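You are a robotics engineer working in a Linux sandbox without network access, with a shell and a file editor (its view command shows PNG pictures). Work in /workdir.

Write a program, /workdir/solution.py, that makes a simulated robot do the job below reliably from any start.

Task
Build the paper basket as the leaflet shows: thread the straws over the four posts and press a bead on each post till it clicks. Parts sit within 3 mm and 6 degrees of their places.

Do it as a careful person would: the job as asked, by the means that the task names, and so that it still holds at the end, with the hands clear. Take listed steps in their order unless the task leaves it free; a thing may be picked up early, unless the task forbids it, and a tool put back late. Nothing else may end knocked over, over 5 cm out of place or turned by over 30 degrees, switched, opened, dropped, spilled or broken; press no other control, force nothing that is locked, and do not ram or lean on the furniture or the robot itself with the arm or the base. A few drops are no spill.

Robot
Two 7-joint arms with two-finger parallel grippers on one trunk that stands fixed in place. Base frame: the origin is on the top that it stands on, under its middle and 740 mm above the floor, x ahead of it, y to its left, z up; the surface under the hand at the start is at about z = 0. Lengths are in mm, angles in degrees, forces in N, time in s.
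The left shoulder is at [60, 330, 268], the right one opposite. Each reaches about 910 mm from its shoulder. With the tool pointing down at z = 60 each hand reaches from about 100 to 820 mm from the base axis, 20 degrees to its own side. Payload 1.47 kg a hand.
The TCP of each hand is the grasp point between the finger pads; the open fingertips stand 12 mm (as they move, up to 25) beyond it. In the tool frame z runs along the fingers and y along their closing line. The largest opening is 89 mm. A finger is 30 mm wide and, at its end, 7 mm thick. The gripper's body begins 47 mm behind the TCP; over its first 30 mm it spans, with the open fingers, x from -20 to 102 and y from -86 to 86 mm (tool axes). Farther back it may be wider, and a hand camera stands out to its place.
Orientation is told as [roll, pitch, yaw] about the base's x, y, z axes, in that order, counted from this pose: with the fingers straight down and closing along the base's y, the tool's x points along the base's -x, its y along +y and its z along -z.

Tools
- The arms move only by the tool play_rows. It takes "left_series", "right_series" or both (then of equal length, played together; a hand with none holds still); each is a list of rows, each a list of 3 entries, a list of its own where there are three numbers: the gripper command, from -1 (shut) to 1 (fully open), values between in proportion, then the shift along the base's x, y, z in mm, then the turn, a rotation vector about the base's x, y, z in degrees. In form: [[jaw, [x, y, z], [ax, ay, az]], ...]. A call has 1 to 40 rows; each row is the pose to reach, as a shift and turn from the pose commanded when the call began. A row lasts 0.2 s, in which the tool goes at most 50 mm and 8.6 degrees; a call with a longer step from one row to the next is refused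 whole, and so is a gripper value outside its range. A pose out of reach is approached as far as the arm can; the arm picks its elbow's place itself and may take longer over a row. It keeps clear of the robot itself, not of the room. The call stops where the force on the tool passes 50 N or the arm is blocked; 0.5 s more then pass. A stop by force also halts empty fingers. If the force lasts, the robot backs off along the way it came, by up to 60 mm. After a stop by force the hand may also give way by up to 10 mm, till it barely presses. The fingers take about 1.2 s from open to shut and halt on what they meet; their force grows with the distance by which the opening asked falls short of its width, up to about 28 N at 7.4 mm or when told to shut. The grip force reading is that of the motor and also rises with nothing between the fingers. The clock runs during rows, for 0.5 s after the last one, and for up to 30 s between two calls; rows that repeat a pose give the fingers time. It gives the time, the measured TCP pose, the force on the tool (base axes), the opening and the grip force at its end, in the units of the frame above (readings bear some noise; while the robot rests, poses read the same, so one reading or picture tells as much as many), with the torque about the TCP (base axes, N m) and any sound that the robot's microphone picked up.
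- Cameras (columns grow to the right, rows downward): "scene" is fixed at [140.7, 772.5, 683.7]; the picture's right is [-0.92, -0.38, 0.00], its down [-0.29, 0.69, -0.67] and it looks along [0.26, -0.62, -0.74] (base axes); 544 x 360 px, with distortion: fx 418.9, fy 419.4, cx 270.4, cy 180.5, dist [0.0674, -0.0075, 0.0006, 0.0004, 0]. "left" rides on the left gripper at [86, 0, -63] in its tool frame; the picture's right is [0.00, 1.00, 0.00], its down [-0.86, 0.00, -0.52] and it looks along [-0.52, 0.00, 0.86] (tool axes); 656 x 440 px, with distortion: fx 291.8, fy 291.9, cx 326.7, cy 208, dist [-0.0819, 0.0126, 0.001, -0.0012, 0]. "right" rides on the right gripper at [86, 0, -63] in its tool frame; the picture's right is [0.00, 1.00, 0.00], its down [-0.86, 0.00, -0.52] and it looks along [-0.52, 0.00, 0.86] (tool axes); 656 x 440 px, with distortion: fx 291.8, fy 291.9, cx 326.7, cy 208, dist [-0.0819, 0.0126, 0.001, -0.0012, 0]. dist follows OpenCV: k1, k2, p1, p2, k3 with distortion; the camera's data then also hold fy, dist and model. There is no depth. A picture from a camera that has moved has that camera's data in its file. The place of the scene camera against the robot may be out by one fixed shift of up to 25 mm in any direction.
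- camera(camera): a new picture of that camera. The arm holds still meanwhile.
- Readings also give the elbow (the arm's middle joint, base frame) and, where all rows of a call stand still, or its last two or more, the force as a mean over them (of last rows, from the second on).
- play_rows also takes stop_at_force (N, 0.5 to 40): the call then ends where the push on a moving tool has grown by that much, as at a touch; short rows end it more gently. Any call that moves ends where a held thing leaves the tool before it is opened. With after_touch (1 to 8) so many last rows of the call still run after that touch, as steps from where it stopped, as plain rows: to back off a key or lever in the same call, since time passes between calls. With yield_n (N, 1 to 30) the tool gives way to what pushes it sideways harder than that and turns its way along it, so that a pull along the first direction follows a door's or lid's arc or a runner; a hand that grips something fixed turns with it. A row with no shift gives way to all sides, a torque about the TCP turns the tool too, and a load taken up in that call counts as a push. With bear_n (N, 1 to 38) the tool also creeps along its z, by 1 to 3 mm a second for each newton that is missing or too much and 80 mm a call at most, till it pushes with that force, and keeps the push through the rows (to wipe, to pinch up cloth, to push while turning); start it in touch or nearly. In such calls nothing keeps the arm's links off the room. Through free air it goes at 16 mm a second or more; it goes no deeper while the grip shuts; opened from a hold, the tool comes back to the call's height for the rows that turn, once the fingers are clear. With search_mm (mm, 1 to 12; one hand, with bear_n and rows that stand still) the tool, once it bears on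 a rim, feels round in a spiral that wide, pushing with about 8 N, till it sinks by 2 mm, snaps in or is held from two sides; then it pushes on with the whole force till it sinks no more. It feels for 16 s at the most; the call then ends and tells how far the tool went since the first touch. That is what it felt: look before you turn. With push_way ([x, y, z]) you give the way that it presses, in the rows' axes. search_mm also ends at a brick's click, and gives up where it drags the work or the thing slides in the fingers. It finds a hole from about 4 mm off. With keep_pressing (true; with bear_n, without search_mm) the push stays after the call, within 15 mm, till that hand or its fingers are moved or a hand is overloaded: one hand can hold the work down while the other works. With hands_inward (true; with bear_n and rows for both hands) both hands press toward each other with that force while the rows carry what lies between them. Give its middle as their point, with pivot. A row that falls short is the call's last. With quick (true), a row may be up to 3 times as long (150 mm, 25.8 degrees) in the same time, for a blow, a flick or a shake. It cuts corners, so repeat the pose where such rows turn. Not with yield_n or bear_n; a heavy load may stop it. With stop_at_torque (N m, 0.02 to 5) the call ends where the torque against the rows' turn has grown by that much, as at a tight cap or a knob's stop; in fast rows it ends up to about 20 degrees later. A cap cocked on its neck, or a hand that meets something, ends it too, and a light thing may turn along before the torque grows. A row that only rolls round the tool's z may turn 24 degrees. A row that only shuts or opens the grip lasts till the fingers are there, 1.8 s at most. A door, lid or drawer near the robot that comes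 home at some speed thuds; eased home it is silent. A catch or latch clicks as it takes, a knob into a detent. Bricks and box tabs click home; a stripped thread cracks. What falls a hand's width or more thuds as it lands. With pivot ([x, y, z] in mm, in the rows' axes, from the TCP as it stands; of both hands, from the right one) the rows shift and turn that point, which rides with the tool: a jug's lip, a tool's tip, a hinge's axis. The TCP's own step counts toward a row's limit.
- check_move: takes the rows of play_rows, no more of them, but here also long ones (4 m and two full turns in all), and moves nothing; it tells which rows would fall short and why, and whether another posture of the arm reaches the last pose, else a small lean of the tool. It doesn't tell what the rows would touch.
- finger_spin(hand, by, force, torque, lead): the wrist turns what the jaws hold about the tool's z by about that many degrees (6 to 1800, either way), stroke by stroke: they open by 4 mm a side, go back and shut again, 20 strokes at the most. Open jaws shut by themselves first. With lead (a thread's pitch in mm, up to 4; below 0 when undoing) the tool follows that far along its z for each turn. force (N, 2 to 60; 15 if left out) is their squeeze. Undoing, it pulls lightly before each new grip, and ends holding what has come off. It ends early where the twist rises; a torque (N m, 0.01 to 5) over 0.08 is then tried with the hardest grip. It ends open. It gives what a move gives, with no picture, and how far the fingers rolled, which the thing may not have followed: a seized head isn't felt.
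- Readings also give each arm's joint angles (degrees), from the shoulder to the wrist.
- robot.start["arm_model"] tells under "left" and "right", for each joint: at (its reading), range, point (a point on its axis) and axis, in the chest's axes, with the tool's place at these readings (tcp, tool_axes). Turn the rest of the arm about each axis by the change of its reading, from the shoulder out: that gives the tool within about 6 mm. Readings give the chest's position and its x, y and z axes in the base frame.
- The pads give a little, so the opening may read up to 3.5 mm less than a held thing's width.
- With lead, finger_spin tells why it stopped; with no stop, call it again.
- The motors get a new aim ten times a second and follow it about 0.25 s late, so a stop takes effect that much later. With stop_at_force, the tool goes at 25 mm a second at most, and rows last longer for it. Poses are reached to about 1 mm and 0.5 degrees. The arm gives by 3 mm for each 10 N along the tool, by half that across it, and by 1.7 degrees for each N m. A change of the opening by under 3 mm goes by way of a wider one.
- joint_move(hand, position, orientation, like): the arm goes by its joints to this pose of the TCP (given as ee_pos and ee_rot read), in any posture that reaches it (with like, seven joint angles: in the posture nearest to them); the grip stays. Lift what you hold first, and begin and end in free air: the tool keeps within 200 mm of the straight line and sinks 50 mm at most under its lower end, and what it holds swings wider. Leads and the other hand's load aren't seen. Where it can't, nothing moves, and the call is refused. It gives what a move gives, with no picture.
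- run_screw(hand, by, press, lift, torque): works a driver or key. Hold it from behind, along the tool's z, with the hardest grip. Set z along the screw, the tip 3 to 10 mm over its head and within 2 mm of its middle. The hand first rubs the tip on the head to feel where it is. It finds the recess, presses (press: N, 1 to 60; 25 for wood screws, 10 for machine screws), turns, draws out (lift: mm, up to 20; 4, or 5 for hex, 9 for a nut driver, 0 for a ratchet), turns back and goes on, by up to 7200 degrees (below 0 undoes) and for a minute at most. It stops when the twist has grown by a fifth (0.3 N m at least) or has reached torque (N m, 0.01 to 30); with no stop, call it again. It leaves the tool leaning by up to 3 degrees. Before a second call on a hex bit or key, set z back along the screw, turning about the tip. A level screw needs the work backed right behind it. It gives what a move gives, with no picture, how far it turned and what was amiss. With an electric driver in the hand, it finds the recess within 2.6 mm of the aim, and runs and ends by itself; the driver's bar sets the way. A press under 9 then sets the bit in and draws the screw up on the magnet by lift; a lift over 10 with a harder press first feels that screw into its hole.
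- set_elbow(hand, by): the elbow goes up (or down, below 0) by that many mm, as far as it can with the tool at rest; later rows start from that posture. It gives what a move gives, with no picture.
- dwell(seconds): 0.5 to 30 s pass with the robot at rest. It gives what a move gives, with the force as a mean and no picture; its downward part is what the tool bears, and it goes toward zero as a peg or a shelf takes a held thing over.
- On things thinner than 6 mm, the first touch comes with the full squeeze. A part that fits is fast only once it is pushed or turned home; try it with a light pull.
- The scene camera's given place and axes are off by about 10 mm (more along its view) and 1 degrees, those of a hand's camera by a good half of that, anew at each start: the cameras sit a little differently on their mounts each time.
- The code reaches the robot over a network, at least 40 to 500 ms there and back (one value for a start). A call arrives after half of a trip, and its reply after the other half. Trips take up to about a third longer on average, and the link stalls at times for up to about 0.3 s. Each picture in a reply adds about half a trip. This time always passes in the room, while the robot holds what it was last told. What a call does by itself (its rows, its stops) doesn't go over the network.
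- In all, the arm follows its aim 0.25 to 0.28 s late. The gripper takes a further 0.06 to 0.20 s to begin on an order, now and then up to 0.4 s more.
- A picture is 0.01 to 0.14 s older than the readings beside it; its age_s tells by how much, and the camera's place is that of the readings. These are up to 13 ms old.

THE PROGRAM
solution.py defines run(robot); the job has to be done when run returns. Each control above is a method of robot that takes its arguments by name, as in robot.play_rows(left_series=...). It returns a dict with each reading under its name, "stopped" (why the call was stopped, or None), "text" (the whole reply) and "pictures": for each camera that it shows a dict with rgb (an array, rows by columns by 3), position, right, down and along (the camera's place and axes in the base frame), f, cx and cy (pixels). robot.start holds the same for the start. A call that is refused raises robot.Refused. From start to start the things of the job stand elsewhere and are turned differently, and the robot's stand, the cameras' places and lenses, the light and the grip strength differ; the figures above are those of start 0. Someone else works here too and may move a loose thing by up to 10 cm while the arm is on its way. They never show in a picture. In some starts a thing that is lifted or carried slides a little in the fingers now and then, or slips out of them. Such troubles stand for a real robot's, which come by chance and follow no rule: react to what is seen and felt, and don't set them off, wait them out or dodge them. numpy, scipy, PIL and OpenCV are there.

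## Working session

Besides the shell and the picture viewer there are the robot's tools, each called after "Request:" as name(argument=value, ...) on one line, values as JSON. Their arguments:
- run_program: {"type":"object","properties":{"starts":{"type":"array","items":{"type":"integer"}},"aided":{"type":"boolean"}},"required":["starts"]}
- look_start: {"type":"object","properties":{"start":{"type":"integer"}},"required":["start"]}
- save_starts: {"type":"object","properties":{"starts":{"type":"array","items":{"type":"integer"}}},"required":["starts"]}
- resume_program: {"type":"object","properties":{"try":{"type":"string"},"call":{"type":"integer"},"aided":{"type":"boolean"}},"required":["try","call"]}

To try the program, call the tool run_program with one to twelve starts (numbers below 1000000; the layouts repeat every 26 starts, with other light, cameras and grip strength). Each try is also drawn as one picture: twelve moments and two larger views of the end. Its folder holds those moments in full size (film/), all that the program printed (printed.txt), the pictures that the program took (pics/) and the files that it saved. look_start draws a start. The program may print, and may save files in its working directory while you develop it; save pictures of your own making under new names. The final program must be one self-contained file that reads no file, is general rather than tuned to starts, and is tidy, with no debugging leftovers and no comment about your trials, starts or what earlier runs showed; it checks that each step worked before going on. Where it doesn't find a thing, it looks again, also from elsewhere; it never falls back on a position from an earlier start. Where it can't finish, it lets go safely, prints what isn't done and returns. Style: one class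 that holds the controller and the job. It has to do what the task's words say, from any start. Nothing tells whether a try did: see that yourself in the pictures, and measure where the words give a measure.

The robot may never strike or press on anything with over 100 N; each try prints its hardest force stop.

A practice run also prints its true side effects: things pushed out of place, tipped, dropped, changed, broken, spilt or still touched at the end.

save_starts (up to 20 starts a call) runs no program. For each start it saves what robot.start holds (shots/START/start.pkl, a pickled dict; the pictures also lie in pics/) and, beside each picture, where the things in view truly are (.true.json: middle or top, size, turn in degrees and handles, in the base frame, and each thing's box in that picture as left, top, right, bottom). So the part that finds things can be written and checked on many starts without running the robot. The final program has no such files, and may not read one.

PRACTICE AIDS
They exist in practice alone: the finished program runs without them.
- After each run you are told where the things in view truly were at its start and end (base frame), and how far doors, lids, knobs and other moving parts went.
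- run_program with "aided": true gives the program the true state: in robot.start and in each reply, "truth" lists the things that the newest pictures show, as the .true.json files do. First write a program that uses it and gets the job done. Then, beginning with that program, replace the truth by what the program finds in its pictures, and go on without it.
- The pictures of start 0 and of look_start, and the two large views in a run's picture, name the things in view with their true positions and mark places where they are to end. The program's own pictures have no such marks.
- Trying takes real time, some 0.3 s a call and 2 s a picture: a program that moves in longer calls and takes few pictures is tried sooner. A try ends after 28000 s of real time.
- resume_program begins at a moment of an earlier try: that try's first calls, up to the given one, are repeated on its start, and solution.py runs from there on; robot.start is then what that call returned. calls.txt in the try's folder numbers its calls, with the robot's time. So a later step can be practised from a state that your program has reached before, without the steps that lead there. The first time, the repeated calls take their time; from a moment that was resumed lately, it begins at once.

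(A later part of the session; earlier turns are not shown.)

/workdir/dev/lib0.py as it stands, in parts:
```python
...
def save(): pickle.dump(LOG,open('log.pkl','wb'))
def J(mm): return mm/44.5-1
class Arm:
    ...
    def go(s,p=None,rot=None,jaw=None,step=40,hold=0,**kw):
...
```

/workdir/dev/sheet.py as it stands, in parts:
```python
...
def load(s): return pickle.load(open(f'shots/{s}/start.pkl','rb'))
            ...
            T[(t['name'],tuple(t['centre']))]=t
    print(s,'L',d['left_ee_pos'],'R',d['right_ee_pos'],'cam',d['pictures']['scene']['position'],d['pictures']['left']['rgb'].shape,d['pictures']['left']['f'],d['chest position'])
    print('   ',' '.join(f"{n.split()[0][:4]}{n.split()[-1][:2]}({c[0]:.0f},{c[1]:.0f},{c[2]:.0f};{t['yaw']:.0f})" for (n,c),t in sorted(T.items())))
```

View /workdir/dev/b.png

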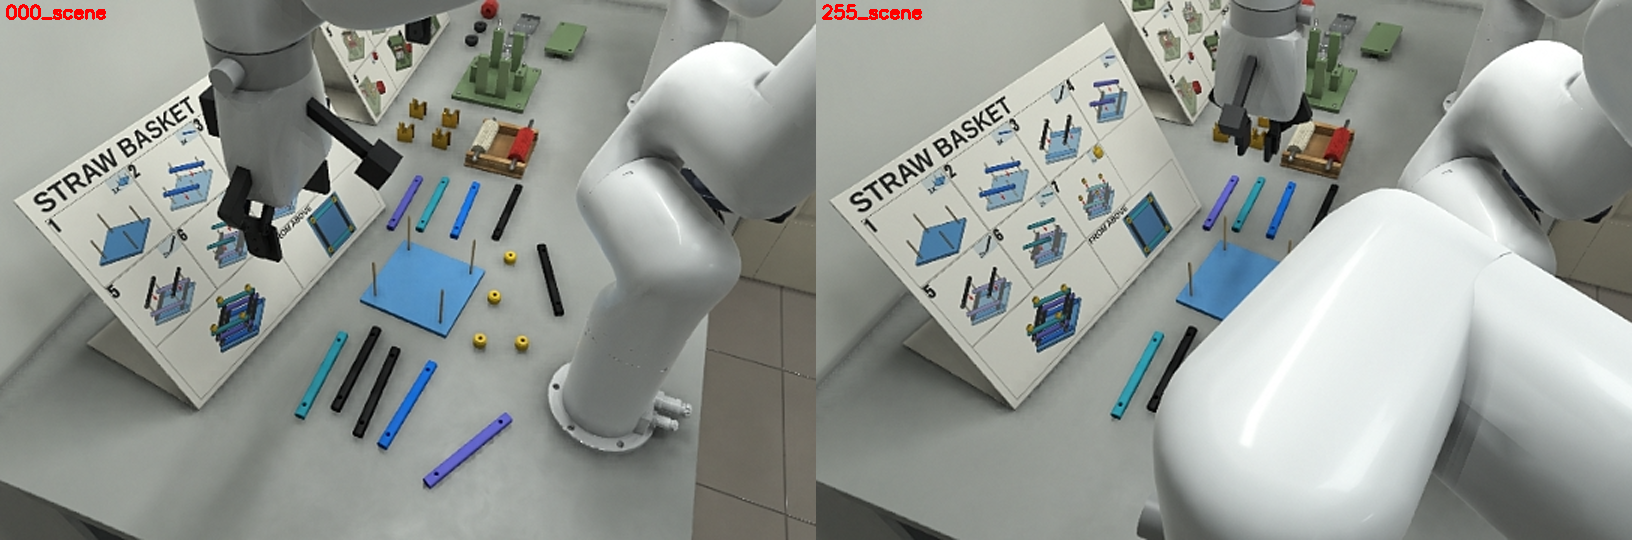

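```bash
cd /workdir; python3 - <<'E' > dev/cases.py
import json,numpy as np
C=[]
for s in range(26):
    T={}
    for c in ('scene','left','right'):
        for t in json.load(open(f'shots/{s}/pics/000_{c}.true.json'))['things']: T[(t['name'],tuple(t['centre']))]=t
    for (n,c),t in T.items():
        r=np.hypot(c[0]-60,c[1]-330)
        if r<200: C.append((n.split()[-1],c[0],c[1],t['yaw'],round(float(r)),s))
C.sort(key=lambda c:(c[0],c[4]))
print('CASES=',C)
E
python3 -c "
exec(open('dev/cases.py').read())
print(len(CASES)); print([c for c in CASES if c[0]=='straw']); print([c[1:3]+c[4:5] for c in CASES if c[0]=='bead'])"
cat dev/lib0.py dev/cases.py > solution.py; cat >> solution.py <<'E'
def ori(yaw,pitch=0,roll=0): return Rot.from_euler('ZYX',[yaw,pitch,roll],degrees=True)
def chk(A,poses,jaw=J(28)):
    rows=[]
    for p,R in poses:
        rows.append([jaw,(np.array(p)-A.p).tolist(),(R*A.R.inv()).as_rotvec(degrees=True).tolist()])
    return A.r.check_move(**{A.h+'_series':rows})['text']
def run(robot):
    L=Arm(robot,'left'); R=Arm(robot,'right')
    R.go([330,-330,300],[0,0,-90],jaw=J(28))
    L.go([340,330,200],[0,0,-90],jaw=J(28)); L.go([340,330,200],[0,0,-180])
    print(L.last['left_joint angles'])
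    out={}
    def test(x,y,yaw,pitch,off):
        az=np.degrees(np.arctan2(y-330,x-60)); yaw=az-((az-yaw)%360)
        u=np.array([np.cos(np.radians(yaw)),np.sin(np.radians(yaw)),0])
        Rt=ori(yaw,pitch); tip=np.array([x,y,2+15*np.sin(np.radians(pitch))])+u*off
        p=tip+Rt.apply([0,0,25]); e=np.array([np.cos(np.radians(az)),np.sin(np.radians(az)),0])
        far=p+[0,0,100]+e*max(0,230-np.hypot(x-60,y-330))
        t=chk(L,[(far,ori((yaw-180)/2)),(far,Rt),(p+[0,0,40],Rt),(p,Rt)])
        out[x,y,round(yaw-az),pitch,off]=t
        return 'o' if 'short' not in t else ('a' if 'another posture' in t else 'X')
    S=[c for c in CASES if c[0]=='straw']
    for c in S[:16]+S[16::3]:
        print(c,' | '.join(' '.join(''.join(test(c[1],c[2],c[3]+f,p,o) for p in (20,35,50)) for o in (0,45)) for f in (0,180)))
    B=[c for c in CASES if c[0]=='bead']
    for c in B[:8:2]+B[8:60:8]:
        az=np.degrees(np.arctan2(c[2]-330,c[1]-60))
        print(c,' '.join(''.join(test(c[1],c[2],az+psi,p,0) for p in (20,35,50)) for psi in (-15,-35,-55,-80,-280,-305,-325,-345)))
    pickle.dump(out,open('out.pkl','wb'))
E
```

```text
101
[('straw', 152.0, 305.0, -83.0, 95, 3), ('straw', 148.0, 384.0, -97.0, 103, 5), ('straw', 166.0, 337.0, -112.0, 106, 9), ('straw', 161.0, 295.0, -72.0, 107, 21), ('straw', 164.0, 364.0, -72.0, 109, 19), ('straw', 155.0, 386.0, -79.0, 110, 7), ('straw', 155.0, 389.0, -111.0, 112, 18), ('straw', 172.0, 359.0, -84.0, 116, 4), ('straw', 167.0, 385.0, -87.0, 120, 13), ('straw', 163.0, 394.0, -92.0, 121, 23), ('straw', 180.0, 308.0, -96.0, 122, 14), ('straw', 178.0, 292.0, -80.0, 124, 20), ('straw', 185.0, 344.0, -94.0, 126, 24), ('straw', 177.0, 385.0, -88.0, 129, 6), ('straw', 177.0, 394.0, -86.0, 133, 25), ('straw', 177.0, 397.0, -59.0, 135, 22), ('straw',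 174.0, 407.0, -71.0, 138, 17), ('straw', 183.0, 400.0, -94.0, 142, 12), ('straw', 122.0, 199.0, -99.0, 145, 4), ('straw', 190.0, 402.0, -85.0, 149, 16), ('straw', 195.0, 398.0, -122.0, 151, 2), ('straw', 189.0, 418.0, -69.0, 156, 15), ('straw', 181.0, 436.0, -55.0, 161, 11), ('straw', 127.0, 182.0, -113.0, 162, 8), ('straw', 107.0, 172.0, -120.0, 165, 7), ('straw', 185.0, 447.0, -74.0, 171, 1), ('straw', 145.0, 180.0, -98.0, 172, 12), ('straw', 190.0, 444.0, -119.0, 173, 0), ('straw', 124.0, 164.0, -96.0, 178, 5), ('straw', 218.0, 414.0, -77.0, 179, 13), ('straw', 138.0, 168.0, -120.0, 180, 6), ('straw', 154.0, 176.0, -64.0, 180, 18), ('straw', 118.0, 157.0, -121.0, 182, 24), ('straw', 143.0, 166.0, -78.0, 184, 22), ('straw', 234.0, 395.0, -125.0, 186, 23), ('straw', 201.0, 454.0, -74.0, 188, 8), ('straw', 206.0, 459.0, -105.0, 195, 10), ('straw', 237.0, 414.0, -102.0, 196, 18), ('straw', 138.0, 146.0, -82.0, 200, 19)]
[(160.0, 276.0, 114), (160.0, 266.0, 119), (169.0, 280.0, 120), (160.0, 261.0, 121), (177.0, 299.0, 121), (181.0, 290.0, 127), (185.0, 310.0, 127), (175.0, 271.0, 129), (184.0, 290.0, 130), (152.0, 234.0, 133), (197.0, 325.0, 137), (164.0, 237.0, 140), (199.0, 301.0, 142), (185.0, 263.0, 142), (169.0, 230.0, 148), (190.0, 259.0, 148), (173.0, 233.0, 149), (185.0, 240.0, 154), (197.0, 254.0, 157), (218.0, 316.0, 159), (213.0, 283.0, 160), (171.0, 215.0, 160), (204.0, 257.0, 161), (173.0, 216.0, 161), (221.0, 309.0, 162), (222.0, 352.0, 163), (221.0, 297.0, 164), (214.0, 274.0, 164), (224.0, 340.0, 164), (227.0, 330.0, 167), (209.0, 255.0, 167), (218.0, 272.0, 168), (229.0, 330.0, 169), (171.0, 201.0, 170), (232.0, 309.0, 173), (201.0, 229.0, 173), (234.0, 323.0, 174), (234.0, 333.0, 174), (200.0, 226.0, 174), (202.0, 227.0, 175), (225.0, 262.0, 178), (226.0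, 260.0, 180), (190.0, 205.0, 180), (229.0, 267.0, 180), (242.0, 323.0, 182), (225.0, 252.0, 183), (242.0, 296.0, 185), (218.0, 234.0, 185), (185.0, 192.0, 186), (248.0, 322.0, 188), (232.0, 251.0, 189), (181.0, 184.0, 190), (227.0, 238.0, 191), (186.0, 182.0, 194), (247.0, 275.0, 195), (243.0, 262.0, 195), (255.0, 311.0, 196), (222.0, 220.0, 196), (224.0, 219.0, 198), (257.0, 312.0, 198), (257.0, 349.0, 198), (185.0, 174.0, 200)]
```

Request:
run_program(starts=[0], aided=true)

```text
start 0: the program ran to its end; ended at 97 s after 555 calls; force stops 0; side effects: none; picture: runs/009_start0/film.png
truly, at the start (base frame, mm): basket base middle [323.0, 231.0, 38.0], turned -97.0 degrees; blue straw middle [316.0, 59.0, 6.0], turned -88.0 degrees; blue straw middle [275.0, 414.0, 6.0], turned -97.0 degrees; black straw middle [354.0, 390.0, 6.0], turned -90.0 degrees; black straw middle [160.0, 154.0, 6.0], turned -66.0 degrees; purple straw middle [190.0, 444.0, 6.0], turned -119.0 degrees; purple straw middle [410.0, 78.0, 6.0], turned -90.0 degrees; black straw middle [253.0, 39.0, 6.0], turned -91.0 degrees; black straw middle [317.0, 411.0, 6.0], turned -89.0 degrees; teal straw middle [391.0, 414.0, 6.0], turned -89.0 degrees; teal straw middle [368.0, 65.0, 6.0], turned -90.0 degrees; wooden bead middle [169.0, 280.0, 8.0], turned -31.0 degrees; wooden bead middle [221.0, 297.0, 8.0], turned 23.0 degrees; wooden bead middle [224.0, 219.0, 8.0], turned 7.0 degrees; wooden bead middle [223.0, 138.0, 8.0], turned -30.0 degrees; leaflet middle [565.0, 289.0, 133.0], turned -100.0 degrees
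truly, at the end (base frame, mm): basket base middle [323.0, 231.0, 38.0], turned -97.0 degrees; blue straw middle [316.0, 59.0, 6.0], turned -88.0 degrees; blue straw middle [275.0, 414.0, 6.0], turned -97.0 degrees; black straw middle [354.0, 390.0, 6.0], turned -90.0 degrees; black straw middle [160.0, 154.0, 6.0], turned -66.0 degrees; purple straw middle [190.0, 444.0, 6.0], turned -119.0 degrees; purple straw middle [410.0, 78.0, 6.0], turned -90.0 degrees; black straw middle [253.0, 39.0, 6.0], turned -91.0 degrees; black straw middle [317.0, 411.0, 6.0], turned -89.0 degrees; teal straw middle [391.0, 414.0, 6.0], turned -89.0 degrees; teal straw middle [368.0, 65.0, 6.0], turned -90.0 degrees; wooden bead middle [169.0, 280.0, 8.0], turned -31.0 degrees; wooden bead middle [221.0, 297.0, 8.0], turned 23.0 degrees; wooden bead middle [224.0, 219.0, 8.0], turned 7.0 degrees; wooden bead middle [223.0, 138.0, 8.0], turned -30.0 degrees; leaflet middle [565.0, 289.0, 133.0], turned -100.0 degrees
 3.0
left cmd [340. 330. 200.] [  0.   0. -90.] got [340.1, 330.9, 200.7] [0.1, 0.1, -90.2] F [0.9, 0.1, 0.9] T [0.0, -0.01, -0.03] op 27.6 0.0 t 6.1
left cmd [340. 330. 200.] [   0.    0. -180.] got [340.2, 328.8, 199.6] [0.1, 0.1, -180.0] F [0.6, -0.3, -0.3] T [0.01, 0.0, -0.01] op 27.6 0.1 t 9.2
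[10.3, -38.0, -9.3, 154.4, -6.3, 63.2, 5.9]
('straw', 152.0, 305.0, -83.0, 95, 3) XXX ooo | XXX XXX
('straw', 148.0, 384.0, -97.0, 103, 5) XXX XXX | Xoo ooo
('straw', 166.0, 337.0, -112.0, 106, 9) XXX XXX | Xaa ooo
('straw', 161.0, 295.0, -72.0, 107, 21) Xao ooo | XXX XXX
('straw', 164.0, 364.0, -72.0, 109, 19) XXX Xoo | XXX ooo
('straw', 155.0, 386.0, -79.0, 110, 7) XXX XXX | Xoo ooo
('straw', 155.0, 389.0, -111.0, 112, 18) XXX XXX | Xoo ooo
('straw', 172.0, 359.0, -84.0, 116, 4) XXX Xoo | XXo ooo
('straw', 167.0, 385.0, -87.0, 120, 13) XXX XXX | ooo ooo
('straw', 163.0, 394.0, -92.0, 121, 23) XXX XXX | ooo ooo
('straw', 180.0, 308.0, -96.0, 122, 14) XXo ooo | XXX ooo
('straw', 178.0, 292.0, -80.0, 124, 20) ooo ooo | XXX XXX
('straw', 185.0, 344.0, -94.0, 126, 24) XXX Xoo | Xoo ooo
('straw', 177.0, 385.0, -88.0, 129, 6) XXX XXX | ooo ooo
('straw', 177.0, 394.0, -86.0, 133, 25) XXX XXX | ooo ooo
('straw', 177.0, 397.0, -59.0, 135, 22) XXo ooo | Xoo ooo
('straw', 174.0, 407.0, -71.0, 138, 17) XXX XXo | ooo ooo
('straw', 190.0, 402.0, -85.0, 149, 16) XXX XXX | ooo ooo
('straw', 181.0, 436.0, -55.0, 161, 11) ooo ooo | ooo ooo
('straw', 185.0, 447.0, -74.0, 171, 1) aXo aoo | ooo ooo
('straw', 124.0, 164.0, -96.0, 178, 5) ooo ooo | XXX XXX
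('straw', 154.0, 176.0, -64.0, 180, 18) ooo ooo | XXX XXX
('straw', 234.0, 395.0, -125.0, 186, 23) aXX XXX | ooo ooo
('straw', 237.0, 414.0, -102.0, 196, 18) aao aoo | ooo ooo
('bead', 160.0, 276.0, 20.0, 114, 11) Xoo Xoo aoo Xoo XXX Xoo Xoo Xoo
('bead', 169.0, 280.0, -31.0, 120, 0) Xoo Xoo ooo Xoo XXo ooo Xoo Xoo
('bead', 177.0, 299.0, -3.0, 121, 18) Xoo Xoo ooo Xao XXo ooo Xoo Xoo
('bead', 185.0, 310.0, 2.0, 127, 12) Xoo Xoo ooo Xoo XXo ooo ooo Xoo
('bead', 184.0, 290.0, 32.0, 130, 23) Xoo ooo ooo Xoo Xoo ooo ooo Xoo
('bead', 173.0, 233.0, 13.0, 149, 23) ooo ooo ooo ooo ooo ooo aoo ooo
('bead', 221.0, 309.0, -15.0, 162, 21) ooo ooo ooo ooo ooo ooo ooo ooo
('bead', 229.0, 330.0, -10.0, 169, 24) ooo ooo ooo ooo ooo ooo ooo ooo
('bead', 225.0, 262.0, 11.0, 178, 1) ooo ooo ooo ooo ooo ooo ooo ooo
('bead', 185.0, 192.0, -32.0, 186, 8) ooo ooo ooo ooo ooo ooo ooo ooo
('bead', 255.0, 311.0, 14.0, 196, 3) ooo ooo ooo ooo ooo ooo ooo ooo
```

```bash
cd /workdir; cat > dev/col.py <<'E'
import pickle,json,numpy as np,cv2,collections
np.set_printoptions(precision=2,suppress=True,linewidth=200)
def proj(p,X):
    C=np.array([p['right'],p['down'],p['along']]).T
    Y=(X-p['position'])@C; x=Y[:,0]/Y[:,2];y=Y[:,1]/Y[:,2]; k1,k2,p1,p2,k3=p['dist']; r=x*x+y*y
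    g=1+k1*r+k2*r*r
    return np.c_[p['cx']+p['f']*x*g,p['cy']+p['fy']*y*g]
S=collections.defaultdict(list)
for s in range(26):
    d=pickle.load(open(f'shots/{s}/start.pkl','rb'))
    for c in('left','right'):
        p=d['pictures'][c]; im=p['rgb'].astype(np.float32)
        top=im[:200].reshape(-1,3); m=top.mean(1); sat=(top.max(1)-top.min(1))/(top.max(1)+1)
        g=np.median(top[(sat<.25)&(m>60)],0); S['grey'].append(g)
        hp=im[...,1]-cv2.GaussianBlur(im[...,1],(0,0),1.5); S['noise'].append([np.median(np.abs(hp[:200]))*1.48]*3)
        S['finger'].append(np.median(im[330:360,130:170].reshape(-1,3),0)/g)
        for t in json.load(open(f'shots/{s}/pics/000_{c}.true.json'))['things']:
            if t['name'].split()[-1] not in('straw','base','bead'): continue
            X=np.array([t['centre']],float); 
            if 'base' in t['name']: X[0,2]=8
            u=proj(p,X)[0]
            if not(10<u[0]<645 and 10<u[1]<240): continue
            a=im[int(u[1])-6:int(u[1])+7,int(u[0])-6:int(u[0])+7].reshape(-1,3)/g
            dd=np.abs(a-1).sum(1); a=a[dd>=np.percentile(dd,70)]
            S[t['name']].append(np.median(a,0))
for k,v in S.items():
    v=np.array(v); print(k,len(v),'min',v.min(0),'med',np.median(v,0),'max',v.max(0))
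    if k not in('grey','noise'):
        h=cv2.cvtColor(v[None].astype(np.float32),cv2.COLOR_RGB2HSV)[0]; print('      hsv',h.min(0),np.median(h,0),h.max(0))
ims=[pickle.load(open(f'shots/{s}/start.pkl','rb'))['pictures']['left'] for s in range(26)]
print(set((p['f'],p['cx'],p['cy'],p['rgb'].shape) for p in ims), set(tuple(p['dist']) for p in ims))
ims=[cv2.resize(pickle.load(open(f'shots/{s}/start.pkl','rb'))['pictures']['left']['rgb'][:,:,::-1],None,fx=.5,fy=.5,interpolation=cv2.INTER_AREA) for s in range(25)]
cv2.imwrite('dev/a.png',np.vstack([np.hstack(ims[i:i+5]) for i in range(0,25,5)]))
E
python3 dev/col.py
```

```text
grey 52 min [86. 83. 75.] med [145. 150. 150.] max [189. 192. 179.]
noise 52 min [0.91 0.91 0.91] med [1.12 1.12 1.12] max [1.5 1.5 1.5]
finger 52 min [0.1 0.1 0.1] med [0.23 0.23 0.23] max [1.92 1.87 1.82]
      hsv [0.  0.  0.1] [145.54   0.04   0.23] [357.66   0.13   1.92]
basket base 42 min [0.54 0.89 1.24] med [0.61 1.01 1.4 ] max [1.11 1.91 2.76]
      hsv [206.07   0.51   1.24] [209.74   0.56   1.4 ] [212.09   0.6    2.76]
black straw 82 min [0.08 0.1  0.1 ] med [0.16 0.16 0.17] max [1.09 1.09 1.09]
      hsv [10.77  0.    0.1 ] [220.33   0.08   0.17] [337.03   0.29   1.09]
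purple straw 51 min [0.37 0.38 0.71] med [0.67 0.67 1.36] max [1.68 1.8  2.71]
      hsv [213.96   0.1    0.71] [240.04   0.52   1.36] [243.7    0.57   2.71]
teal straw 82 min [0.23 0.58 0.67] med [0.31 1.02 1.18] max [1.12 1.39 1.61]
      hsv [92.07  0.01  0.67] [191.2    0.74   1.18] [246.14   0.77   1.61]
blue straw 47 min [0.09 0.67 1.14] med [0.18 0.8  1.53] max [1.6  1.72 2.89]
      hsv [207.98   0.01   1.14] [212.87   0.89   1.53] [248.29   0.94   2.89]
wooden bead 38 min [0.53 0.45 0.15] med [1.41 1.21 0.44] max [2.27 2.1  1.95]
      hsv [17.05  0.01  0.53] [47.6   0.62  1.41] [214.84   0.81   2.27]
{(291.8, 326.7, 208.0, (440, 656, 3))} {(np.float64(-0.0819), np.float64(0.0126), np.float64(0.001), np.float64(-0.0012), np.float64(0.0))}
```

View /workdir/dev/a.png

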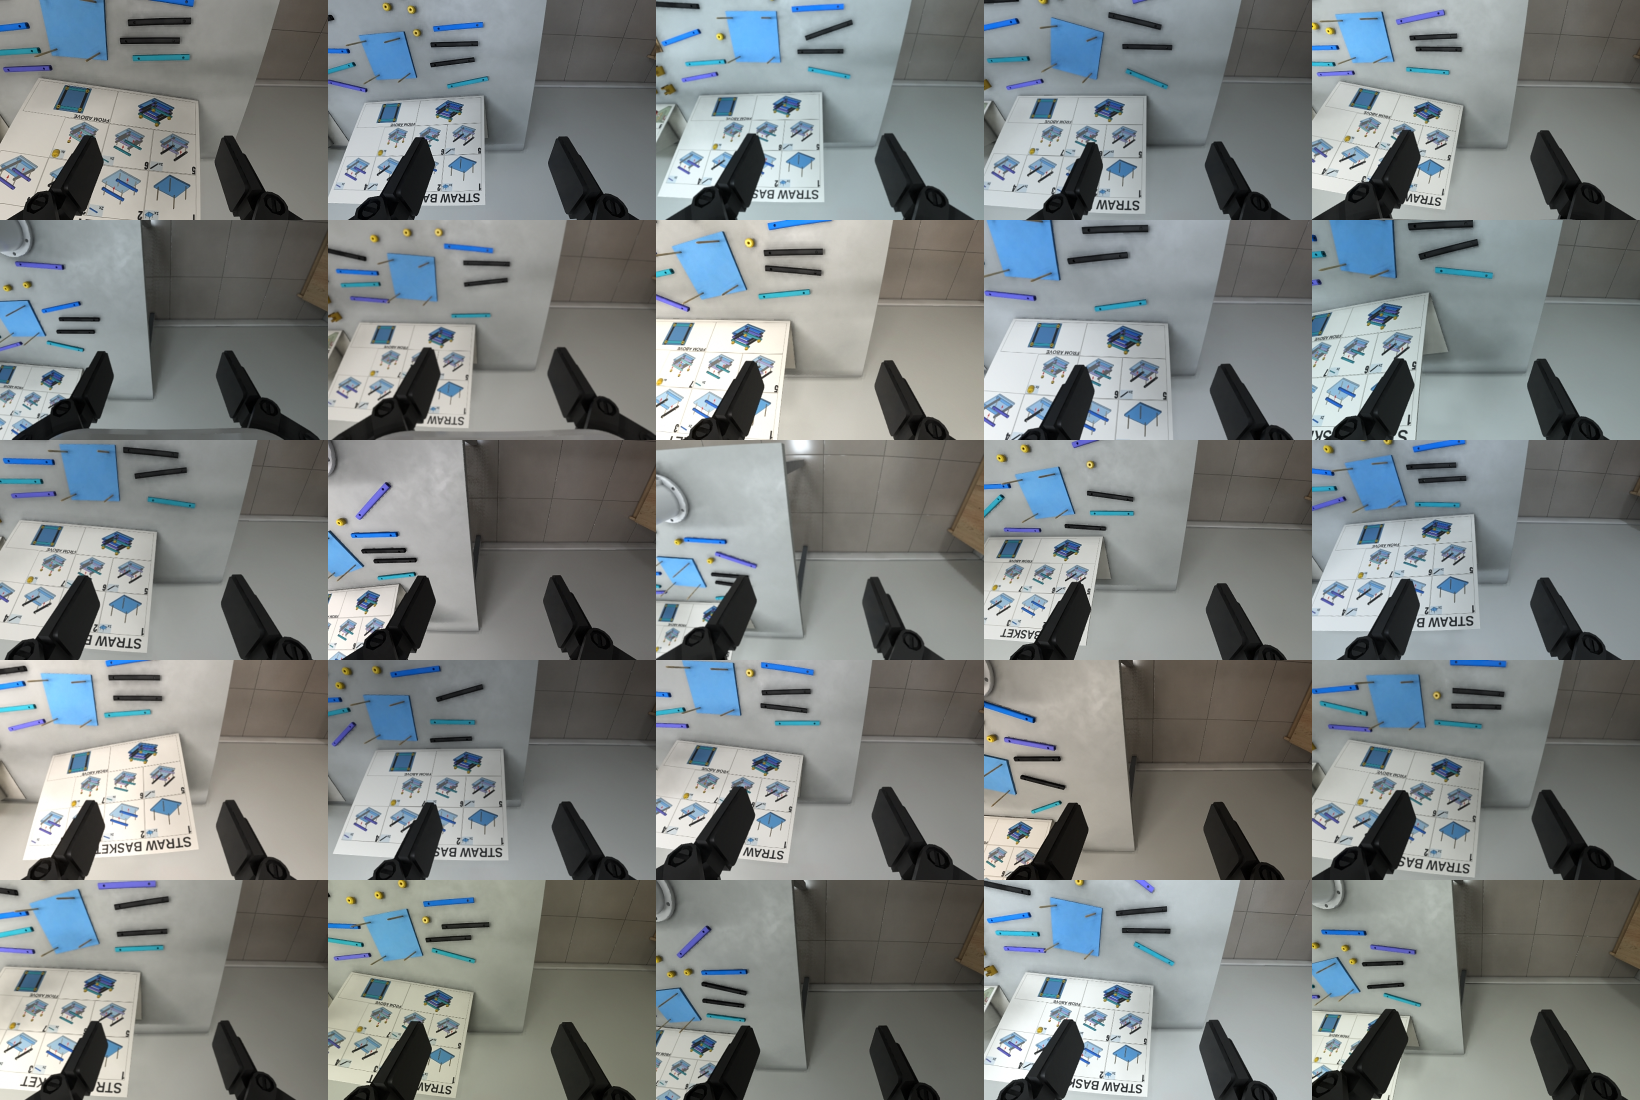

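```bash
cd /workdir; cat > dev/geo.py <<'E'
import pickle,numpy as np,cv2,sys
from scipy.spatial.transform import Rotation as Rot
from scipy.optimize import least_squares
np.set_printoptions(precision=2,suppress=True,linewidth=200)
T0=np.diag([-1.,1,-1])
M0=np.array([[0,1,0],[-.8558,0,-.5172],[-.5172,0,.8558]]).T
def cam(e,cal):
    h=e['cam'];l=e['last']; R=Rot.from_euler('xyz',l[h+'_ee_rot'],degrees=True).as_matrix()@T0
    return R@M0@Rot.from_rotvec(cal[3:6],degrees=True).as_matrix(), np.array(l[h+'_ee_pos'])+R@(cal[:3]+[86,0,-63])
def proj(e,cal,X):
    p=e['pic'];R,o=cam(e,cal)
    Y=(X-o)@R; x=Y[:,0]/Y[:,2];y=Y[:,1]/Y[:,2]; k1,k2,p1,p2,k3=p['dist']; r=x*x+y*y
    g=1+k1*r+k2*r*r
    return np.c_[p['cx']+p['f']*(x*g+2*p1*x*y+p2*(r+2*x*x)),p['cy']+p['fy']*(y*g+p1*(r+2*y*y)+2*p2*x*y)]
def Rz(a): return Rot.from_euler('z',a,degrees=True).as_matrix()
def measure(e,cal,P,T,N,W,w):
    u=proj(e,cal,P); t=proj(e,cal,P+T*.1)-u; t/=np.linalg.norm(t,axis=1)[:,None]; n=np.c_[-t[:,1],t[:,0]]
    n*=np.sign(((proj(e,cal,P+N*.1)-u)*n).sum(1))[:,None]
    s=np.arange(-w,w+.01,.5); im=e['pic']['rgb'].astype(np.float32)
    G=(u[:,None]+s[None,:,None]*n[:,None]).astype(np.float32)
    pr=(cv2.remap(im,G[...,0],G[...,1],cv2.INTER_LINEAR)*W[:,None]).sum(2)
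    d=cv2.GaussianBlur((pr[:,:-2]-pr[:,2:]).astype(np.float32),(5,1),1.0)
    i=d[:,1:-1].argmax(1)+1; r=np.arange(len(i)); a,m,c=d[r,i-1],d[r,i],d[r,i+1]
    off=s[i+1]+.25*(a-c)/np.minimum(a-2*m+c,-1e-6)
    ok=(m>10)&(m>=a)&(m>=c)&(u[:,0]>5)&(u[:,0]<650)&(u[:,1]>5)&(u[:,1]<300)
    return ok,u+off[:,None]*n,n
Z=np.array([0,0,1.])
def model(x,eye):
    b=x[:3]; half,th,ph,pr,z0,hz,hr,hs=x[3:11]
    P=[];T=[];N=[];W=[];K=[]
    def add(p,t,n,w,k):
        p=np.atleast_2d(p); P.append(p); 
        for L,v in((T,t),(N,n),(W,w)): L.append(np.broadcast_to(np.array(v,float),p.shape))
        K.append(np.full(len(p),k))
    o=np.array([b[0],b[1],0]); u=np.linspace(-60,60,25)[:,None]
    for k in range(4):
        R=Rz(b[2]+90*k); n,t=R[:,0],R[:,1]
        out=(eye-o)@n>66
        add(o+n*half+t*u+Z*th,t,n,[-1,0,1],1 if out else 0)
        add(o+n*half+t*u+Z*z0,t,n,np.array([-1,0,0])*((eye-o)@n>110),2)
        q=o+(n+t)*ph; v=q-eye; v[2]=0; v/=np.linalg.norm(v); w=np.array([-v[1],v[0],0])
        for sg in(-1,1): add(q+w*sg*pr+np.linspace(12,64,14)[:,None]*Z,Z,w*sg,[1,0,-1],3)
    a=np.linspace(0,2*np.pi,12,endpoint=False); C=np.c_[np.cos(a),np.sin(a),0*a]; D=np.c_[-np.sin(a),np.cos(a),0*a]
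    for s in x[11:].reshape(-1,3):
        R=Rz(s[2])
        for sg in(-1,1): add(np.r_[s[:2],hz]+R[:,0]*sg*hs+C*hr,D,C,[0,-1,-1],4)
    return [np.concatenate(v) for v in(P,T,N,W,K)]
if __name__=='__main__':
  L=pickle.load(open('runs/005_start0/log.pkl','rb'))
  for h,c0 in(('left',[0,4,0,-.5,-.3,-.1]),('right',[-5,5,-2,-.5,.13,.2])):
    E=[e for e in L if e['cam']==h]
    x=np.r_[c0,323.2,231.2,-96.7,66,7,50,1.9,0,11,2.6,50, 316,59,-88,275,414,-97,368,65,-90,391,414,-89]
    for it,w in enumerate([8,5,3,2.5]):
        eyes=[cam(e,x[:6])[1] for e in E]
        M=[]
        for e,eye in zip(E,eyes):
            P,T,N,W,K=model(x[6:],eye); ok,q,n=measure(e,x[:6],P,T,N,W,w)
            if it==0: ok&=K!=4
            ok&=~((K==4)&(np.linalg.norm(P-eye,axis=1)>280))
            M.append((ok,q,n,K))
        x0=x.copy()
        def res(x):
            return np.r_[np.concatenate([((proj(e,x[:6],model(x[6:],eye)[0])-q)*n).sum(1)[ok] for e,eye,(ok,q,n,K) in zip(E,eyes,M)]),(x-x0)*.01]
        s=least_squares(res,x,loss='cauchy',f_scale=.3,max_nfev=6); x=s.x
    K=np.concatenate([K[ok] for ok,q,n,K in M]); r=s.fun[:len(K)]
    print(h,'cal',x[:6],'base',x[6:9],'half,th,ph,pr,z0,hz,hr,hs',x[9:17],'\n',x[17:],[(k,(K==k).sum(),np.median(r[K==k]).round(2),np.median(abs(r[K==k])).round(2)) for k in range(5)])
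    np.save(f'dev/cal_{h}.npy',x)
E
time python3 dev/geo.py
```

```text
left cal [-0.05  3.96  0.42 -0.51 -0.14 -0.04] base [322.98 231.35 -96.75] half,th,ph,pr,z0,hz,hr,hs [65.94  7.15 50.02  1.92 -0.   10.49  2.64 49.94] 
 [316.05  59.16 -88.17 274.9  414.22 -97.11 367.86  64.64 -89.87 390.95 413.71 -89.05] [(0, np.int64(1006), np.float64(0.03), np.float64(0.12)), (1, np.int64(331), np.float64(-0.12), np.float64(0.19)), (2, np.int64(0), np.float64(nan), np.float64(nan)), (3, np.int64(1075), np.float64(0.0), np.float64(0.13)), (4, np.int64(349), np.float64(0.0), np.float64(0.11))]
right cal [-5.45  5.89 -2.78 -0.39 -0.03  0.21] base [322.83 231.41 -96.74] half,th,ph,pr,z0,hz,hr,hs [65.9   7.5  49.97  1.88  0.   10.41  2.56 49.71] 
 [316.16  59.17 -88.15 274.88 414.33 -97.14 368.01  64.67 -90.01 391.1  413.81 -88.91] [(0, np.int64(1121), np.float64(0.02), np.float64(0.13)), (1, np.int64(211), np.float64(-0.06), np.float64(0.14)), (2, np.int64(0), np.float64(nan), np.float64(nan)), (3, np.int64(1277), np.float64(-0.01), np.float64(0.13)), (4, np.int64(90), np.float64(0.01), np.float64(0.1))]
numpy/_core/fromnumeric.py:3860: RuntimeWarning: Mean of empty slice.
  return _methods._mean(a, axis=axis, dtype=dtype,
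numpy/_core/_methods.py:144: RuntimeWarning: invalid value encountered in scalar divide
  ret = ret.dtype.type(ret / rcount)

real	0m31.547s
user	0m33.028s
sys	0m0.838s
```

```bash
cd /workdir; df -h /workdir | tail -1; cat > main.py <<'E'
"""Build the straw basket with the left arm and its hand camera.

The camera's mount is calibrated on the basket's base.  Each part is then found, gripped upright
(parts close to the arm's column are first shifted outward with a leaning hand), measured in the
fingers together with the posts, and lowered by feel.  Lengths are in mm, angles in degrees.
A pose of the hand is (x, y, z, yaw, lean, roll); a box is (middle, axes, half sizes).
"""
from types import SimpleNamespace

import cv2
import numpy as np
from scipy.optimize import least_squares
from scipy.spatial.transform import Rotation

# The kit, and the leaflet's layers from the bottom up; the first runs from left to right.
LAYERS = ("blue", "black", "purple", "black", "teal")
STRAW_HALF = np.array([64.0, 6.5, 5.5])
BEAD_HALF = np.array([8.5, 8.5, 7.5])
HOLE_RADIUS = 2.6
PLATE_HALF, PLATE_TOP = 66.0, 8.0
POST_OFFSET, POST_RADIUS, POST_TOP = 50.0, 1.9, 77.0
LAYER_HEIGHT = 2 * STRAW_HALF[2]

# The robot.
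COLUMN = np.array([60.0, 330.0])
TOOL_DOWN = np.diag([-1.0, 1.0, -1.0])
FULL_OPENING = 89.0
FINGER_REACH = 25.0
FINGER_HALF_WIDTH = 15.0
TIP_GAP = 2.0
SAFE_Z = 118.0
UPRIGHT_RADIUS = 205.0

# The map of the table.
MAP_ORIGIN, MAP_SIZE, MAP_Z = np.array([40.0, -140.0]), (560, 780), 6.0
UNKNOWN, TABLE, PLATE, WOOD, OTHER = range(5)
LABEL = {"blue": 5, "black": 6, "purple": 7, "teal": 8, "bead": 9}
UP = np.array([0.0, 0.0, 1.0])


class Trouble(Exception):
    """A step cannot be done."""


def turn(yaw, lean=0.0, roll=0.0):
    return Rotation.from_euler("ZYX", [yaw, lean, roll], degrees=True).as_matrix()


def heading(angle):
    return np.array([np.cos(np.radians(angle)), np.sin(np.radians(angle)), 0.0])


def wrap(angle, period=360.0):
    return (angle + period / 2) % period - period / 2


def polar(point):
    """Distance and bearing of a point from the left arm's column."""
    d = np.asarray(point)[:2] - COLUMN
    return np.hypot(*d), np.degrees(np.arctan2(d[1], d[0]))


def wound(yaw, point):
    """The same yaw, wound so that the wrist's last joint stays in its range at this point."""
    middle = polar(point)[1] - 180
    return middle + wrap(yaw - middle)


def hand_pose(point, yaw, lean=0.0, roll=0.0):
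    return np.array([*point, wound(yaw, point), lean, roll])


def at_height(pose, z):
    return np.array([pose[0], pose[1], z, *pose[3:]])


def tool_axes(pose):
    return turn(*pose[3:]) @ TOOL_DOWN


def hand_boxes(pose, opening):
    """Boxes round the fingers, their linkage, the gripper's body and the camera."""
    gap = opening / 2
    tip = FINGER_REACH - 13 * (opening / FULL_OPENING) ** 3
    spans = [((-40, -55, -200), (40, 55, -77)), ((20, -18, -110), (104, 18, -47))]
    for side in (-1, 1):
        spans += [((-15, side * gap, tip - 24), (15, side * (gap + 7.5), tip)),
                  ((-16, side * gap, tip - 50), (16, side * (gap + 15), tip - 20)),
                  ((-20, side * (gap - 1), -77), (20, side * (gap + 42), tip - 48))]
    axes = tool_axes(pose)
    return [(pose[:3] + axes @ np.add(a, b) / 2, axes, np.abs(np.subtract(b, a)) / 2) for a, b in spans]


def box_distance(points, box):
    """Signed distance of points from a box."""
    middle, axes, half = box
    d = np.abs((points - middle) @ axes) - half
    return np.linalg.norm(np.maximum(d, 0), axis=1) + np.minimum(d.max(axis=1), 0)


def hidden(points, eye, boxes, margin=1.5):
    """Which of the points the boxes hide from the eye."""
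    result = np.zeros(len(points), bool)
    for middle, axes, half in boxes:
        start, ray = (eye - middle) @ axes, (points - eye) @ axes + 1e-9
        a, b = (-half - margin - start) / ray, (half + margin - start) / ray
        enter, leave = np.minimum(a, b).max(axis=1), np.maximum(a, b).min(axis=1)
        result |= (enter < leave) & (enter < 1) & (leave > 0)
    return result


def colour_labels(image):
    """A label for each pixel of a picture in which the table is (1, 1, 1)."""
    hue, sat, value = cv2.split(cv2.cvtColor(cv2.GaussianBlur(image, (0, 0), 0.7), cv2.COLOR_RGB2HSV))
    labels = np.full(hue.shape, OTHER, np.uint8)
    labels[sat < 0.22] = TABLE
    labels[(hue > 20) & (hue < 50) & (sat > 0.18)] = WOOD
    labels[(hue > 38) & (hue < 65) & (sat > 0.52)] = LABEL["bead"]
    labels[(hue > 175) & (hue <= 200) & (sat > 0.4)] = LABEL["teal"]
    labels[(hue > 200) & (hue <= 226) & (sat > 0.33)] = PLATE
    labels[(hue > 200) & (hue <= 226) & (sat > 0.73)] = LABEL["blue"]
    labels[(hue > 226) & (hue < 265) & (sat > 0.3)] = LABEL["purple"]
    labels[(value < 0.33) & (value * sat < 0.08)] = LABEL["black"]
    return labels


def sample(image, pixels, mode=cv2.INTER_LINEAR):
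    """The image's values at a two-dimensional array of pixels."""
    return cv2.remap(image, pixels.astype(np.float32), None, mode, borderMode=cv2.BORDER_REPLICATE)


def outline(*pieces):
    """Join pieces (points, tangents, outward normals, colour step across the edge) of an outline."""
    columns = zip(*[[np.broadcast_to(np.asarray(a, float), piece[0].shape) for a in piece] for piece in pieces])
    return SimpleNamespace(**dict(zip(("points", "tangents", "normals", "steps"), map(np.concatenate, columns))))


def circle(middle, radius, angles, step=(0, 0, 0)):
    a = np.radians(angles)
    out = np.stack([np.cos(a), np.sin(a), 0 * a], axis=1)
    return middle + radius * out, np.cross(UP, out), out, step


def straws_in(cells):
    """Middle and yaw of each whole straw among the map cells of one colour."""
    found = []
    while len(cells) > 700:
        best = (0, None, None)
        for yaw in range(0, 180, 2):
            across = cells @ heading(yaw + 90)[:2]
            low = across.min()
            counts = np.convolve(np.bincount((across - low).astype(int), minlength=13), np.ones(13), "same")
            if counts.max() > best[0]:
                best = (counts.max(), yaw, low + counts.argmax() + 0.5)
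        if best[0] < 700:
            break
        near = np.abs(cells @ heading(best[1] + 90)[:2] - best[2]) < 11
        band, cells = cells[near], cells[~near]
        axis = np.linalg.eigh(np.cov(band.T))[1][:, 1]
        low, high = np.percentile(band @ axis, [1, 99])
        if 116 < high - low < 142 and len(band) > 8 * (high - low):
            middle = band.mean(axis=0)
            middle += axis * ((low + high) / 2 - middle @ axis)
            found.append((middle, np.degrees(np.arctan2(axis[1], axis[0]))))
    return found


class BasketBuilder:
    def __init__(self, robot):
        self.robot = robot
        self.reading = robot.start
        self.opening = FULL_OPENING
        self.aim = self.measured(self.reading["left_joint angles"][6] - 180 + polar(self.reading["left_ee_pos"])[1])
        self.aim_variance = 0.1
        picture, axes = robot.start["pictures"]["left"], tool_axes(self.aim)
        given = axes.T @ np.array([picture["right"], picture["down"], picture["along"]]).T
        self.mount_axes = Rotation.from_matrix(given).as_matrix()
        self.mount_place = axes.T @ (picture["position"] - self.aim[:3])
        self.mount_error = np.zeros(6)
        self.base = None
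        self.placed = []
        self.held = None
        self.map = np.full(MAP_SIZE, UNKNOWN, np.uint8)
        self.cells = np.stack(np.indices(MAP_SIZE), axis=-1) + MAP_ORIGIN

    # ------------------------------------------------------------------ moving

    def measured(self, yaw_near=None):
        roll, lean, yaw = self.reading["left_ee_rot"]
        yaw_near = self.aim[3] if yaw_near is None else yaw_near
        return np.array([*self.reading["left_ee_pos"], yaw_near + wrap(yaw - yaw_near), lean, roll])

    @staticmethod
    def path(start, goal, step):
        """Poses from start to goal that swing round the arm's column."""
        ends = np.array([[*polar(pose), *pose[2:]] for pose in (start, goal)])
        d = ends[1] - ends[0]
        length = np.linalg.norm([d[0], np.radians(d[1]) * ends[:, 0].max(), d[2]])
        count = int(max(length / step, np.linalg.norm(d[3:]) / 8)) + 1
        poses = ends[0] + d * np.arange(1, count + 1)[:, None] / count
        return [np.array([*(COLUMN + r * heading(bearing)[:2]), *rest]) for r, bearing, *rest in poses]

    def rows(self, poses):
        jaw, back = 2 * self.opening / FULL_OPENING - 1, turn(*self.aim[3:]).T
        rows, last = [], np.zeros(3)
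        for pose in poses:
            vector = Rotation.from_matrix(turn(*pose[3:]) @ back).as_rotvec(degrees=True)
            if np.linalg.norm(vector - last) > 180:
                vector *= 1 - 360 / np.linalg.norm(vector)
            rows.append([jaw, (pose[:3] - self.aim[:3]).tolist(), vector.tolist()])
            last = vector
        return rows

    def play(self, poses, **options):
        """Run through the poses; tells whether the hand got to the last one."""
        for first in range(0, len(poses), 40):
            chunk = poses[first:first + 40]
            self.reading = self.robot.play_rows(left_series=self.rows(chunk), **options)
            self.report(chunk[-1])
            if self.reading["stopped"] or "out of reach" in self.reading["text"]:
                self.aim = self.measured(wound(self.reading["left_ee_rot"][2], self.reading["left_ee_pos"]))
                self.aim_variance = 1.0
                return False
            # Every landing has its own small error, so the commanded pose is estimated over many.
            noise = min(0.5 + np.linalg.norm(chunk[-1][:3] - self.aim[:3]) / 100, 1.5) ** 2
            gain = self.aim_variance / (self.aim_variance + noise)
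            self.aim = chunk[-1].copy()
            self.aim[:3] += gain * (self.reading["left_ee_pos"] - self.aim[:3])
            self.aim_variance = self.aim_variance * (1 - gain) + 0.003
        return True

    def report(self, goal):
        pass

    def move(self, goal, step=45.0, rest=0, **options):
        return self.play(self.path(self.aim, goal, step) + [goal] * rest, **options)

    def feel_down(self, z, force, step=4.0):
        """Lower the hand to z; tells whether it got there without a touch."""
        return self.move(at_height(self.aim, z), step, stop_at_force=force)

    def route(self, start, goal):
        """Up, across above the posts, and down to the goal."""
        stops = [start, at_height(start, max(start[2], SAFE_Z)), at_height(goal, max(goal[2], SAFE_Z)), goal]
        return [pose for a, b in zip(stops, stops[1:]) if np.abs(a - b).max() > 0.01 for pose in self.path(a, b, 45.0)]

    def travel(self, goal):
        return self.play(self.route(self.aim, goal) + [goal])

    def in_reach(self, *goals):
        poses = [self.aim]
        for goal in goals:
            poses += self.route(poses[-1], goal)[::2] + [goal]
        poses = [poses[round(i)] for i in np.linspace(1, len(poses) - 1, min(40, len(poses) - 1))]
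        return "fall short" not in self.robot.check_move(left_series=self.rows(poses))["text"]

    def grip(self, opening):
        self.opening = opening
        self.reading = self.robot.play_rows(left_series=self.rows([self.aim] * 2))
        self.report(self.aim)
        return self.reading["left_opening"]

    def park_right_arm(self):
        shift = np.array([300.0, -300.0, 350.0]) - self.reading["right_ee_pos"]
        count = int(np.linalg.norm(shift) / 45) + 1
        self.reading = self.robot.play_rows(
            right_series=[[1, (shift * (i + 1) / count).tolist(), [0, 0, 0]] for i in range(count)])

    # ------------------------------------------------------------------ seeing

    def camera_pose(self, view, error=None):
        error = self.mount_error if error is None else error
        axes = view.axes @ self.mount_axes @ Rotation.from_rotvec(error[3:], degrees=True).as_matrix()
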